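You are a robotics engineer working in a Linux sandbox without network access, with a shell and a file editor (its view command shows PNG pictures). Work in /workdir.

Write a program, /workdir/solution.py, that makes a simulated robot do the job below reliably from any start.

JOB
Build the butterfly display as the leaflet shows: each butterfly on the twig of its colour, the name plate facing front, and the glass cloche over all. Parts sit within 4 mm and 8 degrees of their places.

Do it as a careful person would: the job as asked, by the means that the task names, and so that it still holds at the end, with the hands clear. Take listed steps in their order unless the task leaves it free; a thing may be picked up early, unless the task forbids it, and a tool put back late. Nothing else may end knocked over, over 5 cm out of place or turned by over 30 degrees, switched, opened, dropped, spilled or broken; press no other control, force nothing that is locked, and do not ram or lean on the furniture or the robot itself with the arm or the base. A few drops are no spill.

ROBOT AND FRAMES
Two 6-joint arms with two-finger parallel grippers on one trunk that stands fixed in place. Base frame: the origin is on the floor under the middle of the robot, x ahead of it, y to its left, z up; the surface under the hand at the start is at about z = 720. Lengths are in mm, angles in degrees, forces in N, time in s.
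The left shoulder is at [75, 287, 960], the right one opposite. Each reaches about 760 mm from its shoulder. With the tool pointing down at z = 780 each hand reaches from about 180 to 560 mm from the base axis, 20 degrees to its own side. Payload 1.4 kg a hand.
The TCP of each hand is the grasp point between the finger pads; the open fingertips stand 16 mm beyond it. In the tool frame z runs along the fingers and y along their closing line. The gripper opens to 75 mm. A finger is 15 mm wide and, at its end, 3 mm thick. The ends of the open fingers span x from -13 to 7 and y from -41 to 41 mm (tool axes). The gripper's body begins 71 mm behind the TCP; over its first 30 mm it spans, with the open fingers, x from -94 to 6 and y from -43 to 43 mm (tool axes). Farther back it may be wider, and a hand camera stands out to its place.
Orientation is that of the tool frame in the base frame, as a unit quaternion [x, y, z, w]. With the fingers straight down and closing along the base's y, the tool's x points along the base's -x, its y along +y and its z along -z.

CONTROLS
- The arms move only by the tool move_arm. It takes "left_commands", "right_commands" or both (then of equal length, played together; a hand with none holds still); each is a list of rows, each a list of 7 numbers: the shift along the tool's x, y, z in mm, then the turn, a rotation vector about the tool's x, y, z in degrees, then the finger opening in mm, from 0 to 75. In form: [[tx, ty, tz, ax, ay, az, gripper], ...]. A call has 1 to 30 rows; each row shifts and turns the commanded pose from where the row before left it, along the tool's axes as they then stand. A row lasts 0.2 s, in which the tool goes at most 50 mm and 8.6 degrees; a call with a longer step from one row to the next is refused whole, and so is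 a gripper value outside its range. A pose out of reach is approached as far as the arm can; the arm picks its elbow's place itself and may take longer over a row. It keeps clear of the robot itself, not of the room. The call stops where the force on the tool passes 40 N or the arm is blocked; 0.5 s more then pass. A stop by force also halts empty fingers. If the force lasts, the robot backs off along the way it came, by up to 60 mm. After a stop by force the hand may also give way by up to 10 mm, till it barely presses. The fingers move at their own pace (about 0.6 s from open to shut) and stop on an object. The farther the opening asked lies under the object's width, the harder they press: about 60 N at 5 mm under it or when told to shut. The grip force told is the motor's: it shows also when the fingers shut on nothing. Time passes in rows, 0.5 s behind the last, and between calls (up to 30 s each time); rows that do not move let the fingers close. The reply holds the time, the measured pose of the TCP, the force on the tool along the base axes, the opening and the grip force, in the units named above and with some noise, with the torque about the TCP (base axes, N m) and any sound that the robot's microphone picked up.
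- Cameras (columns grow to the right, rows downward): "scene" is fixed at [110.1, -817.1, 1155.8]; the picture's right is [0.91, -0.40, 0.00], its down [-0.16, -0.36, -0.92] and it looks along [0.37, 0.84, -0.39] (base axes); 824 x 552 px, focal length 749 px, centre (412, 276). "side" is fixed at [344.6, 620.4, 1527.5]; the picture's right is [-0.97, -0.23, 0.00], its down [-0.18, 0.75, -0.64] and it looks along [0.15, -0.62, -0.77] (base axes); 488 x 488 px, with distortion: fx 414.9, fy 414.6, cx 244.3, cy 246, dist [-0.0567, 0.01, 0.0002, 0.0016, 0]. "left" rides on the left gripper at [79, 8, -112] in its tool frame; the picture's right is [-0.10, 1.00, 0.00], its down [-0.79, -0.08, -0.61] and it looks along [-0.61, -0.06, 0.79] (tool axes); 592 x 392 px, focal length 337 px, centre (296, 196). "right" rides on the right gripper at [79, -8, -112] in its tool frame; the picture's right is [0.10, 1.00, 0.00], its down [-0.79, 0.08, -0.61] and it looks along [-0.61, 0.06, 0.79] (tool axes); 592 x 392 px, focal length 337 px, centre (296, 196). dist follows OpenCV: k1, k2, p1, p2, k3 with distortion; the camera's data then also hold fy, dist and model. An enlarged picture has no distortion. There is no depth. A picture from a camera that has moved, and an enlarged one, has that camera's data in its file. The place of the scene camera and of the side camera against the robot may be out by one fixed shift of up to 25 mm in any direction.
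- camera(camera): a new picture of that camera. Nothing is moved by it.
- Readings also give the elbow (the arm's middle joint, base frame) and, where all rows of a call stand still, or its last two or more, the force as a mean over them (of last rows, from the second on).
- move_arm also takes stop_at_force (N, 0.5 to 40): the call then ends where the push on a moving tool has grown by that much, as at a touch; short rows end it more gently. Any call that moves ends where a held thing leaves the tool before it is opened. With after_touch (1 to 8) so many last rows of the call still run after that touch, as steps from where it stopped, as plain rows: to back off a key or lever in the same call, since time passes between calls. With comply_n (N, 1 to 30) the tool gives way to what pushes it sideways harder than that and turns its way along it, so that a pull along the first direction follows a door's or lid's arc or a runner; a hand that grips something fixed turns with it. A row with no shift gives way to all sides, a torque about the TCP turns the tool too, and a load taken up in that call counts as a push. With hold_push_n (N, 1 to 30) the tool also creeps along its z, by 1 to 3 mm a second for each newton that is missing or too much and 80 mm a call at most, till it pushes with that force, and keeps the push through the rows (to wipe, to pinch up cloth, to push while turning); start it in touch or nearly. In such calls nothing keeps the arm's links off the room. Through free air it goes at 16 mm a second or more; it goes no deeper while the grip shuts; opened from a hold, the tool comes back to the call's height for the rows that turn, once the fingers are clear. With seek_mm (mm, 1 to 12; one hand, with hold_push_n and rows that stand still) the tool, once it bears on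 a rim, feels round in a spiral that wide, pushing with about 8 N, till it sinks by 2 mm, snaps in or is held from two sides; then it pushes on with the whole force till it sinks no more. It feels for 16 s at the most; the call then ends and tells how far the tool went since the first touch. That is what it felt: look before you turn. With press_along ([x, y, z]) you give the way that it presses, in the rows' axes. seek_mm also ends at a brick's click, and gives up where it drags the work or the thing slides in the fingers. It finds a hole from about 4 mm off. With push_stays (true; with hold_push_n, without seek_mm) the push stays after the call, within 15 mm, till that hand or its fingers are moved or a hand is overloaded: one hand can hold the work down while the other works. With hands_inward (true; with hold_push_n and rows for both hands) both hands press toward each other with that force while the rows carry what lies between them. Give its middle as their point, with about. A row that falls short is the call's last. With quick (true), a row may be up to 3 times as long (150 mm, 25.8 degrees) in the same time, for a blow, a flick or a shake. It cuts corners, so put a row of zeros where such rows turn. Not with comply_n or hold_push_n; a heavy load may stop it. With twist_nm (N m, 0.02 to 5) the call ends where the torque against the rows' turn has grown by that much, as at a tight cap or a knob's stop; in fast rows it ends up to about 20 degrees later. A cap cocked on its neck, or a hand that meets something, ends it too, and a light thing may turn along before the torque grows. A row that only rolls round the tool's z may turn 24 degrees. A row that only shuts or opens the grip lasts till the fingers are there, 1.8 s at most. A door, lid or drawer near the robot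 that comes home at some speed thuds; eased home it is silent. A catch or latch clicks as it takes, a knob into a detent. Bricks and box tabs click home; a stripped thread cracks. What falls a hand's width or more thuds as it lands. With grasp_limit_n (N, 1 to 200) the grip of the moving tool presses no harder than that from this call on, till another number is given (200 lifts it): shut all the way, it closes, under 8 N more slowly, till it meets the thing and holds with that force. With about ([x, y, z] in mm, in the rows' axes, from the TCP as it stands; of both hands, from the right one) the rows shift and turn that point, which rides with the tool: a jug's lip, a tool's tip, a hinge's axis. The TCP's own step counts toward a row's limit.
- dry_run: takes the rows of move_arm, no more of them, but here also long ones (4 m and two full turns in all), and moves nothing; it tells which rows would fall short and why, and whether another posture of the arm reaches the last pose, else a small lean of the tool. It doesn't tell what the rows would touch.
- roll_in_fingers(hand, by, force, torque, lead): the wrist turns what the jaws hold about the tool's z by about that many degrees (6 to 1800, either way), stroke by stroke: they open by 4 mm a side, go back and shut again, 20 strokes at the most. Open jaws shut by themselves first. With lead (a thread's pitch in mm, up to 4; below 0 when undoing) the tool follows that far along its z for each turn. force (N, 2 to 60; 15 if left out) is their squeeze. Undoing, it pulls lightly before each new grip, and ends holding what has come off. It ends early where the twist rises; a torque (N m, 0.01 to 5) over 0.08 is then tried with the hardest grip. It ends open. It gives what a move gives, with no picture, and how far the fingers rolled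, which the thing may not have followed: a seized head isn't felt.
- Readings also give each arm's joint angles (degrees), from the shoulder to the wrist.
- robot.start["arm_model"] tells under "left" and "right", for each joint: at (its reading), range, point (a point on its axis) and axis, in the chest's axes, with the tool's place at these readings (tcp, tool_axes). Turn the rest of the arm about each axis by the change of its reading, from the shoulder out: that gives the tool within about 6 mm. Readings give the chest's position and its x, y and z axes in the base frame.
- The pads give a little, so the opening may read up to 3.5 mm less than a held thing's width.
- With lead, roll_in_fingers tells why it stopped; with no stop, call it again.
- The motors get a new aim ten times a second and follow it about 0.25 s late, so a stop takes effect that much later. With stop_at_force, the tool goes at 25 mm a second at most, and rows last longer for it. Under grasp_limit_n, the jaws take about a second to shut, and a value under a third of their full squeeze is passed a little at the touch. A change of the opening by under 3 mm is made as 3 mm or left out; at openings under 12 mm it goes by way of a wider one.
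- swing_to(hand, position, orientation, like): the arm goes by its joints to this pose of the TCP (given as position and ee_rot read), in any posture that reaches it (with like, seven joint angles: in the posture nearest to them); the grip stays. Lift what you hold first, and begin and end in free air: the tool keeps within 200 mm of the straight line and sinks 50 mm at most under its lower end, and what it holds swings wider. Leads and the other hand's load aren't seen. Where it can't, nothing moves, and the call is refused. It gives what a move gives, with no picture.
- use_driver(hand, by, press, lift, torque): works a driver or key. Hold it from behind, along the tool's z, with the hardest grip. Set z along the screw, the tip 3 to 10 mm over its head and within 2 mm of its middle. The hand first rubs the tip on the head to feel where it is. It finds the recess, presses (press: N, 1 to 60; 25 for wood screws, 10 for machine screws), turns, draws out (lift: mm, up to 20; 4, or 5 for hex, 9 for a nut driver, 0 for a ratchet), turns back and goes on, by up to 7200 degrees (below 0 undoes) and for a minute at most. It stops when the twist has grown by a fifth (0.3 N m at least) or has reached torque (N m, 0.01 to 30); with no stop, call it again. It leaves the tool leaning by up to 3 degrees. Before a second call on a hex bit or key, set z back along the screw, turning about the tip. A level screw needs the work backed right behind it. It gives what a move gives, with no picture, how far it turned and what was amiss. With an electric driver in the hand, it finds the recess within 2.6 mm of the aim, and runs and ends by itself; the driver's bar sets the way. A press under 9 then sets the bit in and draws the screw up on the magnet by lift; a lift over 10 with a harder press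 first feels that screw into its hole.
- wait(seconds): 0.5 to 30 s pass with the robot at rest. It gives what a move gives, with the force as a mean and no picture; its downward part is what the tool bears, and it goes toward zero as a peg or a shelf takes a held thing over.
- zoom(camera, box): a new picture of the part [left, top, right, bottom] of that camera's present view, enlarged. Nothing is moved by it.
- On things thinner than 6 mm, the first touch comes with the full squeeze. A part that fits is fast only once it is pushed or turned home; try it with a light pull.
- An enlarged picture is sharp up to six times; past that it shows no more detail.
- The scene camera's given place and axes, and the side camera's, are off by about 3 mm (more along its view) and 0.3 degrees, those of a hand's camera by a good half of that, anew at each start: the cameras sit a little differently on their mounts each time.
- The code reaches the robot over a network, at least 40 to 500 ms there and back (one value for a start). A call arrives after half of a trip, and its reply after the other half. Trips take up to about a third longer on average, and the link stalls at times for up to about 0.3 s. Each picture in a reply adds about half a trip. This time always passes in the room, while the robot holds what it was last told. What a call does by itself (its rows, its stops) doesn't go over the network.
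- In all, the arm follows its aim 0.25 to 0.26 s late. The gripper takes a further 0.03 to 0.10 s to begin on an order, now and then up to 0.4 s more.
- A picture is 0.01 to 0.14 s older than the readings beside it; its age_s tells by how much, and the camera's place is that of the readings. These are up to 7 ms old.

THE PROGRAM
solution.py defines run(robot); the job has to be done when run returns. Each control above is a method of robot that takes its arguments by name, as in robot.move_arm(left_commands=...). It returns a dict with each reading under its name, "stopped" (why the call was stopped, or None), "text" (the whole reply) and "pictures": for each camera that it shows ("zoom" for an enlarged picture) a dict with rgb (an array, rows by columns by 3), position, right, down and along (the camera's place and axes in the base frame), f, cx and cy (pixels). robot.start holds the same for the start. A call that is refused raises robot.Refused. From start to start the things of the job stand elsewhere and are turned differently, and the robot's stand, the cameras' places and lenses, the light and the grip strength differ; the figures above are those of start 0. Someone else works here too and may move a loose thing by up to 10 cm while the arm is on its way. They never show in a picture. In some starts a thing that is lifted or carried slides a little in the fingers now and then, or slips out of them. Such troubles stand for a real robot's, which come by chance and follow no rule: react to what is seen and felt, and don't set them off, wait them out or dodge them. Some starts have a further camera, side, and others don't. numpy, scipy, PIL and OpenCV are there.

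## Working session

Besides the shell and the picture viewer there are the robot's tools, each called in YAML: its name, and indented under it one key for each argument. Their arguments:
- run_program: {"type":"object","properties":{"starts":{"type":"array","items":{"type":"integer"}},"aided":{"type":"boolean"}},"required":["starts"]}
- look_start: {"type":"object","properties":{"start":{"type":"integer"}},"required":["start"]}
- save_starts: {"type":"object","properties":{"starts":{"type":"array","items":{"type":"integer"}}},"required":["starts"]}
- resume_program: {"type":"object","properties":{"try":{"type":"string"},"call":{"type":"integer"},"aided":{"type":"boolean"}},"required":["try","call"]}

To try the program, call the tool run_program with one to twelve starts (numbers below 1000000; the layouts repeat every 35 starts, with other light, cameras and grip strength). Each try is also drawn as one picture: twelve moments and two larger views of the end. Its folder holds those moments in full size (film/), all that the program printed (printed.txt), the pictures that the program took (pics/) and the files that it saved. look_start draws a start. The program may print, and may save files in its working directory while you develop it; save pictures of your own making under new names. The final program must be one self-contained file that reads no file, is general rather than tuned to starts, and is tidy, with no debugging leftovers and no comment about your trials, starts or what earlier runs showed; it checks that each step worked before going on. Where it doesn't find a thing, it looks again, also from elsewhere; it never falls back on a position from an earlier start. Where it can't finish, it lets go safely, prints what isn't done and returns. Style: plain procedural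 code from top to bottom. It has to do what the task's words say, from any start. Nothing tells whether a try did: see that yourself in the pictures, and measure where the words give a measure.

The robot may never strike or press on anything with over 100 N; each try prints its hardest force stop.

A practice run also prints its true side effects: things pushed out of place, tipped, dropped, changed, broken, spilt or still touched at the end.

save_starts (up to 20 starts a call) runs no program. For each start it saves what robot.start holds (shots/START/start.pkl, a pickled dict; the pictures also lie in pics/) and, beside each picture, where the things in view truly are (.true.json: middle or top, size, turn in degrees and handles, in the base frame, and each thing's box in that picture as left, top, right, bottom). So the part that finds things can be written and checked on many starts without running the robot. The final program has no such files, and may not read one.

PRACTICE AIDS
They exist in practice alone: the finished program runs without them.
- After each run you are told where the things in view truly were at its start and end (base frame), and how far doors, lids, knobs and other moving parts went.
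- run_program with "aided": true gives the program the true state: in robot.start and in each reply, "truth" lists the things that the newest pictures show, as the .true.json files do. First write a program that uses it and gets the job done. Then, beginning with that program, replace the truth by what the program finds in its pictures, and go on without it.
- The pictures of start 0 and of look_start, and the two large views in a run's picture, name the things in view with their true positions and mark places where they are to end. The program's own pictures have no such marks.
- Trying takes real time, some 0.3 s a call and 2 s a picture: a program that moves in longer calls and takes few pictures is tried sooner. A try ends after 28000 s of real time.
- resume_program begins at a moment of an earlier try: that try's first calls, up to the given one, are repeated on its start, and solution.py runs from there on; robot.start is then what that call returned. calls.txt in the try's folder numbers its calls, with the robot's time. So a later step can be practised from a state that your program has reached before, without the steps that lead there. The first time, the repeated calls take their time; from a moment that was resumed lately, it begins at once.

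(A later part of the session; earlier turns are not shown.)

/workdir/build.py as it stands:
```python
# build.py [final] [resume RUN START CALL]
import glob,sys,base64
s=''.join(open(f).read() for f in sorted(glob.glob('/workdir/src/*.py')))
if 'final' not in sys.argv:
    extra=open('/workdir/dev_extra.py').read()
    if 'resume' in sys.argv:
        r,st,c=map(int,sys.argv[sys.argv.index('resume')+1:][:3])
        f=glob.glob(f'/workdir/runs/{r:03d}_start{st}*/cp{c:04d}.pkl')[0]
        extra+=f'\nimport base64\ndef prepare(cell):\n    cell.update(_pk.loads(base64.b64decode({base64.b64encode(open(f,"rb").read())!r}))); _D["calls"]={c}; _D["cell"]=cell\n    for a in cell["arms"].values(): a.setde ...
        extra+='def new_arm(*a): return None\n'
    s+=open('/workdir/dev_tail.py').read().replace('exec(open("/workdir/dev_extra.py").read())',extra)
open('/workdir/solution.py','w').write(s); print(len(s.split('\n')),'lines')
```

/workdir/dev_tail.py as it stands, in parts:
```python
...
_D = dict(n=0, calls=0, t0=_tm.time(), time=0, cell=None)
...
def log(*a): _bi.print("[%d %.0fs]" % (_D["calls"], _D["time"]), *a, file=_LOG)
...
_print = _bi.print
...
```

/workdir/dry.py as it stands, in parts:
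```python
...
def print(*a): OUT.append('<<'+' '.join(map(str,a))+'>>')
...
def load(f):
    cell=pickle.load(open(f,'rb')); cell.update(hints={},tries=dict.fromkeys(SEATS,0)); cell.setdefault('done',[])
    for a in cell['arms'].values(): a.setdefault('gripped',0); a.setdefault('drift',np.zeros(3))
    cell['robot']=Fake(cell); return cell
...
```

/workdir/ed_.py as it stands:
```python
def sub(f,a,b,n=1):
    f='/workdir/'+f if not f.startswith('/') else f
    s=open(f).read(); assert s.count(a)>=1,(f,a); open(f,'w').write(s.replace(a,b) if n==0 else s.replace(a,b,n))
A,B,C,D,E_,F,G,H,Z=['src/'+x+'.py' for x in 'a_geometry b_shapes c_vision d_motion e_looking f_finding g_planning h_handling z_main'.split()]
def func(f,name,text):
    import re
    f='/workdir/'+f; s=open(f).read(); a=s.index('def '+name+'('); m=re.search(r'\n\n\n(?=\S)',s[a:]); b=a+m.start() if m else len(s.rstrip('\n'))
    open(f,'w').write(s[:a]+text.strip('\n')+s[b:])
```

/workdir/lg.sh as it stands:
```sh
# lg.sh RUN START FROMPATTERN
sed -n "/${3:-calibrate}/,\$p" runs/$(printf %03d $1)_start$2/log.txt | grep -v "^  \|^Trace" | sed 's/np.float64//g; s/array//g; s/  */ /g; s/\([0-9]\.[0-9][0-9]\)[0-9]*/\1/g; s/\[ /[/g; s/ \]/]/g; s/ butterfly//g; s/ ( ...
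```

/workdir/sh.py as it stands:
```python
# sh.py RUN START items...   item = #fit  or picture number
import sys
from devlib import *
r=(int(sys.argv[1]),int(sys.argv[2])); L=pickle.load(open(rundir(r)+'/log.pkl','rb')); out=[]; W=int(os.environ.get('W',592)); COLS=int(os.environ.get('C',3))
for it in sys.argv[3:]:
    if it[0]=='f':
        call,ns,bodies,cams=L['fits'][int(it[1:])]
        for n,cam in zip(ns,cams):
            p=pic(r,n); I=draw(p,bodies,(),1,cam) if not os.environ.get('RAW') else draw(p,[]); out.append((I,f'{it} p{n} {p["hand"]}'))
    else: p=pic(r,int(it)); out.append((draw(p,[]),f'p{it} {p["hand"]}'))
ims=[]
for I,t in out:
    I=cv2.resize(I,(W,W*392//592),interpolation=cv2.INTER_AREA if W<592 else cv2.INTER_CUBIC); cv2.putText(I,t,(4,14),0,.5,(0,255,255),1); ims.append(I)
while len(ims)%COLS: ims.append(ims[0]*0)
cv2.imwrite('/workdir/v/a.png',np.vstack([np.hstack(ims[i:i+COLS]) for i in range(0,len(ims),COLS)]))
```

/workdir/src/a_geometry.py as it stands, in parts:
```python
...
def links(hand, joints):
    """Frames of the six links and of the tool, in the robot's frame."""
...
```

```bash
cd /workdir && cat /tmp/d1.txt | cut -c1-900; python3 - <<'EOF'
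from ed_ import *
sub('dry.py',"a.setdefault('gripped',0);","a.setdefault('gripped',0); a.setdefault('command',links(a['hand'],a['joints'])[-1]);")
EOF
python3 -c "
import pickle
c=pickle.load(open('/workdir/v/cell2.pkl','rb')); print(c.keys(), c['arms']['left'].keys(), list(c['poses']))"; pgrep -f dry.py
```

```text
s/017_start15/cp0077.pkl 45s calls 405 rows 2271 pics 272: fir  -63l y-20 p135 ->STOP[ -93. -140.  -26.] t92 11s | fir  -25r y-20 p100 ->STOP[ -36. -391.  -26.] t92 5s | fir  -8r y-20 p60 | snai -1l y-110 p30 | toad 1l y70 p-20 | name -1r y90 p0 | lowe -6l y75 p-30 | blue -3r y-79 p-5 | whit -7r y-90 p-20 | gree -3r y-90 p-10 | oran -14r y-79 p0 4s | uppe 1r y135 p-15 | pink -9r y79 p20 | yell -4r y-79 p-5 | purp -6r y-90 p-15 | teal -1r y-90 p-10 | red  -2r y-90 p-15 | cloc -3l y-60 p70
Traceback (most recent call last):
  File "/workdir/dry.py", line 53, in <module>
    builtins.print(f[-24:],go(load(f)),flush=True)
                              ~~~~^^^
  File "/workdir/dry.py", line 38, in load
    cell['robot']=Fake(cell); return cell
                  ~~~~^^^^^^
  File "/workdir/dry.py", line 7, in __init__
    def __init__(s,cell): s.cell=cell; s.cmd={h:a['command'].copy() for h,a in cell['arms'].items()}; s.w={h:75. for h in HANDS}; s.calls=0; s.rows=0; s.pics=0; s.worst=[]
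                                                ~^^^^^^^^^^^
KeyError: 'command'
dict_keys(['arms', 'poses']) dict_keys(['hand', 'mount', 'offsets', 'play', 'load', 'joints', 'opening', 'width', 'holds']) ['base', 'tray', 'cloche', 'name plate', 'green butterfly', 'red butterfly', 'orange butterfly', 'purple butterfly', 'blue butterfly', 'teal butterfly', 'pink butterfly', 'white butterfly', 'yellow butterfly', 'lower branch', 'upper branch', 'toadstool', 'snail', 'fir cone']
```

```bash
cd /workdir && cat > dev_extra.py <<'EOF'
def print(*a, **k): log("PRINT", *a)
_install2 = install
def install(cell, name):
    if _D["calls"] > 1150 or cell["tries"][name] > 5: log("ABORT"); _print("abort at", name); raise SystemExit
    return _install2(cell, name)
EOF
python3 build.py
```

```text
2058 lines
```

run_program:
  starts: [0,7,18,15,2]

```text
start 0: the program ran to its end; ended at 1626 s after 1217 calls; force stops 0; side effects: none; picture: runs/020_start0/film.png
truly, at the start (base frame, mm): round cloche base middle [496.0, -50.0, 747.0], turned -90.0 degrees; lower branch middle [428.0, 141.0, 765.0], turned -90.0 degrees; blue butterfly middle [474.0, -310.0, 763.0], turned -90.0 degrees; orange butterfly middle [549.0, -340.0, 763.0], turned -90.0 degrees; white butterfly middle [399.0, -354.0, 763.0], turned -90.0 degrees; green butterfly middle [550.0, -190.0, 763.0], turned -90.0 degrees; upper branch middle [336.0, 126.0, 764.0], turned -72.0 degrees; yellow butterfly middle [399.0, -429.0, 763.0], turned -90.0 degrees; red butterfly middle [550.0, -265.0, 763.0], turned -90.0 degrees; pink butterfly middle [399.0, -279.0, 763.0], turned -90.0 degrees; teal butterfly middle [474.0, -385.0, 763.0], turned -90.0 degrees; purple butterfly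 middle [475.0, -235.0, 763.0], turned -90.0 degrees; snail shell middle [435.0, 267.0, 744.0], turned -57.0 degrees; toadstool middle [363.0, 394.0, 750.0], turned -180.0 degrees; fir cone middle [348.0, 285.0, 751.0], turned 143.0 degrees; butterfly name plate middle [356.0, -49.0, 748.0], turned -90.0 degrees
truly, at the end (base frame, mm): round cloche base middle [496.0, -50.0, 747.0], turned -90.0 degrees; lower branch middle [516.0, -48.0, 784.0], turned -84.0 degrees; blue butterfly middle [496.0, 1.0, 816.0], turned -85.0 degrees; orange butterfly middle [505.0, -102.0, 816.0], turned -82.0 degrees; white butterfly middle [402.0, -191.0, 741.0], turned 139.0 degrees; green butterfly middle [543.0, -71.0, 816.0], turned -86.0 degrees; upper branch middle [497.0, -51.0, 837.0], turned -84.0 degrees; yellow butterfly middle [469.0, -23.0, 870.0], turned -85.0 degrees; red butterfly middle [477.0, -81.0, 870.0], turned -85.0 degrees; pink butterfly middle [516.0, -16.0, 870.0], turned -84.0 degrees; teal butterfly middle [523.0, -81.0, 870.0], turned -86.0 degrees; purple butterfly middle [502.0, -50.0, 889.0], turned -86.0 degrees; snail shell middle [462.0, -50.0, 773.0], turned -114.0 degrees; toadstool middle [462.0, -6.0, 778.0], turned 100.0 degrees; fir cone middle [462.0, -92.0, 779.0], turned 35.0 degrees; butterfly name plate middle [436.0, -49.0, 771.0], turned -91.0 degrees
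abort at white butterfly

start 7: the program ran to its end; ended at 1853 s after 1185 calls; force stops 0; side effects: none; picture: runs/020_start7/film.png
truly, at the start (base frame, mm): round cloche base middle [419.0, -159.0, 747.0], turned -90.0 degrees; lower branch middle [350.0, 31.0, 765.0], turned -90.0 degrees; blue butterfly middle [400.0, -419.0, 763.0], turned -90.0 degrees; orange butterfly middle [476.0, -449.0, 763.0], turned -90.0 degrees; white butterfly middle [326.0, -464.0, 763.0], turned -90.0 degrees; green butterfly middle [475.0, -299.0, 763.0], turned -90.0 degrees; upper branch middle [439.0, 47.0, 764.0], turned 122.0 degrees; yellow butterfly middle [326.0, -539.0, 763.0], turned -90.0 degrees; red butterfly middle [475.0, -374.0, 763.0], turned -90.0 degrees; pink butterfly middle [325.0, -389.0, 763.0], turned -90.0 degrees; teal butterfly middle [401.0, -494.0, 763.0], turned -90.0 degrees; purple butterfly middle [400.0, -344.0, 763.0], turned -90.0 degrees; snail shell middle [342.0, 322.0, 735.0], turned -71.0 degrees; toadstool middle [280.0, 246.0, 750.0], turned -147.0 degrees; fir cone middle [275.0, 128.0, 751.0], turned -44.0 degrees; butterfly name plate middle [279.0, -159.0, 748.0], turned -90.0 degrees
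truly, at the end (base frame, mm): round cloche base middle [419.0, -159.0, 747.0], turned -90.0 degrees; lower branch middle [440.0, -158.0, 784.0], turned -91.0 degrees; blue butterfly middle [425.0, -108.0, 816.0], turned -92.0 degrees; orange butterfly middle [423.0, -209.0, 816.0], turned -92.0 degrees; white butterfly middle [463.0, -132.0, 816.0], turned -92.0 degrees; green butterfly middle [463.0, -182.0, 816.0], turned -92.0 degrees; upper branch middle [420.0, -159.0, 837.0], turned -91.0 degrees; yellow butterfly middle [397.0, -130.0, 870.0], turned -92.0 degrees; red butterfly middle [395.0, -190.0, 870.0], turned -92.0 degrees; pink butterfly middle [443.0, -124.0, 870.0], turned -87.0 degrees; teal butterfly middle [442.0, -192.0, 870.0], turned -85.0 degrees; purple butterfly middle [425.0, -159.0, 889.0], turned -87.0 degrees; snail shell middle [385.0, -158.0, 773.0], turned -72.0 degrees; toadstool middle [386.0, -116.0, 778.0], turned 121.0 degrees; fir cone middle [385.0, -202.0, 779.0], turned -34.0 degrees; butterfly name plate middle [361.0, -159.0, 772.0], turned -90.0 degrees
abort at cloche

start 18: the program ran to its end; ended at 1720 s after 1181 calls; force stops 0; side effects: none; picture: runs/020_start18/film.png
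truly, at the start (base frame, mm): round cloche base middle [563.0, -52.0, 747.0], turned -89.0 degrees; lower branch middle [564.0, 128.0, 759.0], turned -88.0 degrees; blue butterfly middle [547.0, -312.0, 763.0], turned -89.0 degrees; orange butterfly middle [622.0, -341.0, 763.0], turned -89.0 degrees; white butterfly middle [472.0, -358.0, 763.0], turned -89.0 degrees; green butterfly middle [620.0, -191.0, 763.0], turned -89.0 degrees; upper branch middle [397.0, 227.0, 764.0], turned -87.0 degrees; yellow butterfly middle [473.0, -433.0, 763.0], turned -89.0 degrees; red butterfly middle [621.0, -266.0, 763.0], turned -89.0 degrees; pink butterfly middle [471.0, -283.0, 763.0], turned -89.0 degrees; teal butterfly middle [548.0, -387.0, 763.0], turned -89.0 degrees; purple butterfly middle [546.0, -237.0, 763.0], turned -89.0 degrees; snail shell middle [486.0, 306.0, 744.0], turned 79.0 degrees; toadstool middle [572.0, 417.0, 741.0], turned -112.0 degrees; fir cone middle [528.0, 423.0, 742.0], turned -108.0 degrees; butterfly name plate middle [423.0, -54.0, 748.0], turned -89.0 degrees
truly, at the end (base frame, mm): round cloche base middle [563.0, -52.0, 747.0], turned -89.0 degrees; lower branch middle [584.0, -52.0, 784.0], turned -89.0 degrees; blue butterfly middle [566.0, 1.0, 816.0], turned -89.0 degrees; orange butterfly middle [622.0, -341.0, 763.0], turned -89.0 degrees; white butterfly middle [484.0, -209.0, 734.0], turned -101.0 degrees; green butterfly middle [488.0, -195.0, 735.0], turned 68.0 degrees; upper branch middle [397.0, 227.0, 764.0], turned -87.0 degrees; yellow butterfly middle [473.0, -433.0, 763.0], turned -89.0 degrees; red butterfly middle [621.0, -266.0, 763.0], turned -89.0 degrees; pink butterfly middle [471.0, -283.0,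 763.0], turned -89.0 degrees; teal butterfly middle [548.0, -387.0, 763.0], turned -89.0 degrees; purple butterfly middle [546.0, -237.0, 763.0], turned -89.0 degrees; snail shell middle [529.0, -52.0, 773.0], turned 11.0 degrees; toadstool middle [528.0, -10.0, 778.0], turned -157.0 degrees; fir cone middle [529.0, -95.0, 779.0], turned 155.0 degrees; butterfly name plate middle [503.0, -52.0, 771.0], turned -89.0 degrees
abort at orange butterfly

start 15: the program ran to its end; ended at 1023 s after 798 calls; force stops 0; side effects: none; picture: runs/020_start15/film.png
truly, at the start (base frame, mm): round cloche base middle [472.0, -100.0, 747.0], turned -90.0 degrees; lower branch middle [417.0, 105.0, 754.0], turned 94.0 degrees; blue butterfly middle [452.0, -360.0, 763.0], turned -90.0 degrees; orange butterfly middle [527.0, -390.0, 763.0], turned -90.0 degrees; white butterfly middle [377.0, -405.0, 763.0], turned -90.0 degrees; green butterfly middle [527.0, -240.0, 763.0], turned -90.0 degrees; upper branch middle [312.0, 103.0, 764.0], turned 95.0 degrees; yellow butterfly middle [377.0, -480.0, 763.0], turned -90.0 degrees; red butterfly middle [527.0, -315.0, 763.0], turned -90.0 degrees; pink butterfly middle [377.0, -330.0, 763.0], turned -90.0 degrees; teal butterfly middle [452.0, -435.0, 763.0], turned -90.0 degrees; purple butterfly middle [452.0, -285.0, 763.0], turned -90.0 degrees; snail shell middle [335.0, 209.0, 744.0], turned -10.0 degrees; toadstool middle [321.0, 289.0, 750.0], turned -163.0 degrees; fir cone middle [418.0, 231.0, 739.0], turned -75.0 degrees; butterfly name plate middle [332.0, -100.0, 748.0], turned -90.0 degrees
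truly, at the end (base frame, mm): round cloche base middle [472.0, -100.0, 747.0], turned -90.0 degrees; lower branch middle [492.0, -101.0, 784.0], turned -92.0 degrees; blue butterfly middle [476.0, -50.0, 816.0], turned -91.0 degrees; orange butterfly middle [474.0, -152.0, 816.0], turned -91.0 degrees; white butterfly middle [518.0, -77.0, 816.0], turned -91.0 degrees; green butterfly middle [515.0, -126.0, 816.0], turned -90.0 degrees; upper branch middle [312.0, 103.0, 764.0], turned 95.0 degrees; yellow butterfly middle [377.0, -480.0, 763.0], turned -90.0 degrees; red butterfly middle [527.0, -315.0, 763.0], turned -90.0 degrees; pink butterfly middle [377.0, -330.0, 763.0], turned -90.0 degrees; teal butterfly middle [452.0, -435.0, 763.0], turned -90.0 degrees; purple butterfly middle [452.0, -285.0, 763.0], turned -90.0 degrees; snail shell middle [438.0, -100.0, 773.0], turned -109.0 degrees; toadstool middle [438.0, -57.0, 778.0], turned 146.0 degrees; fir cone middle [379.0, -209.0, 740.0], turned 6.0 degrees; butterfly name plate middle [412.0, -100.0, 771.0], turned -90.0 degrees
abort at fir cone

start 2: the program ran to its end; ended at 1546 s after 1438 calls; force stops 1, the hardest at 40 N; side effects: none; picture: runs/020_start2/film.png
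truly, at the start (base frame, mm): round cloche base middle [512.0, -90.0, 747.0], turned -89.0 degrees; lower branch middle [439.0, 98.0, 765.0], turned -89.0 degrees; blue butterfly middle [499.0, -350.0, 763.0], turned -89.0 degrees; orange butterfly middle [575.0, -379.0, 763.0], turned -89.0 degrees; white butterfly middle [425.0, -397.0, 763.0], turned -89.0 degrees; green butterfly middle [571.0, -229.0, 763.0], turned -89.0 degrees; upper branch middle [633.0, 88.0, 764.0], turned -171.0 degrees; yellow butterfly middle [427.0, -472.0, 763.0], turned -89.0 degrees; red butterfly middle [573.0, -304.0, 763.0], turned -89.0 degrees; pink butterfly middle [423.0, -322.0, 763.0], turned -89.0 degrees; teal butterfly middle [501.0, -425.0, 763.0], turned -89.0 degrees; purple butterfly middle [497.0, -275.0, 763.0], turned -89.0 degrees; snail shell middle [436.0, 367.0, 735.0], turned 30.0 degrees; toadstool middle [436.0, 250.0, 738.0], turned -101.0 degrees; fir cone middle [380.0, 194.0, 751.0], turned 5.0 degrees; butterfly name plate middle [372.0, -94.0, 748.0], turned -89.0 degrees
truly, at the end (base frame, mm): round cloche base middle [512.0, -90.0, 747.0], turned -89.0 degrees; lower branch middle [533.0, -89.0, 784.0], turned -88.0 degrees; blue butterfly middle [516.0, -39.0, 816.0], turned -90.0 degrees; orange butterfly middle [518.0, -140.0, 816.0], turned -93.0 degrees; white butterfly middle [557.0, -65.0, 816.0], turned -91.0 degrees; green butterfly middle [557.0, -113.0, 816.0], turned -93.0 degrees; upper branch middle [513.0, -90.0, 837.0], turned -87.0 degrees; yellow butterfly middle [489.0, -63.0, 870.0], turned -87.0 degrees; red butterfly middle [491.0, -122.0, 870.0], turned -87.0 degrees; pink butterfly middle [536.0, -53.0, 870.0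], turned -87.0 degrees; teal butterfly middle [538.0, -121.0, 870.0], turned -87.0 degrees; purple butterfly middle [516.0, -88.0, 889.0], turned -89.0 degrees; snail shell middle [478.0, -90.0, 773.0], turned 36.0 degrees; toadstool middle [477.0, -47.0, 778.0], turned -74.0 degrees; fir cone middle [479.0, -134.0, 779.0], turned -2.0 degrees; butterfly name plate middle [452.0, -92.0, 771.0], turned -89.0 degrees
abort at cloche
```

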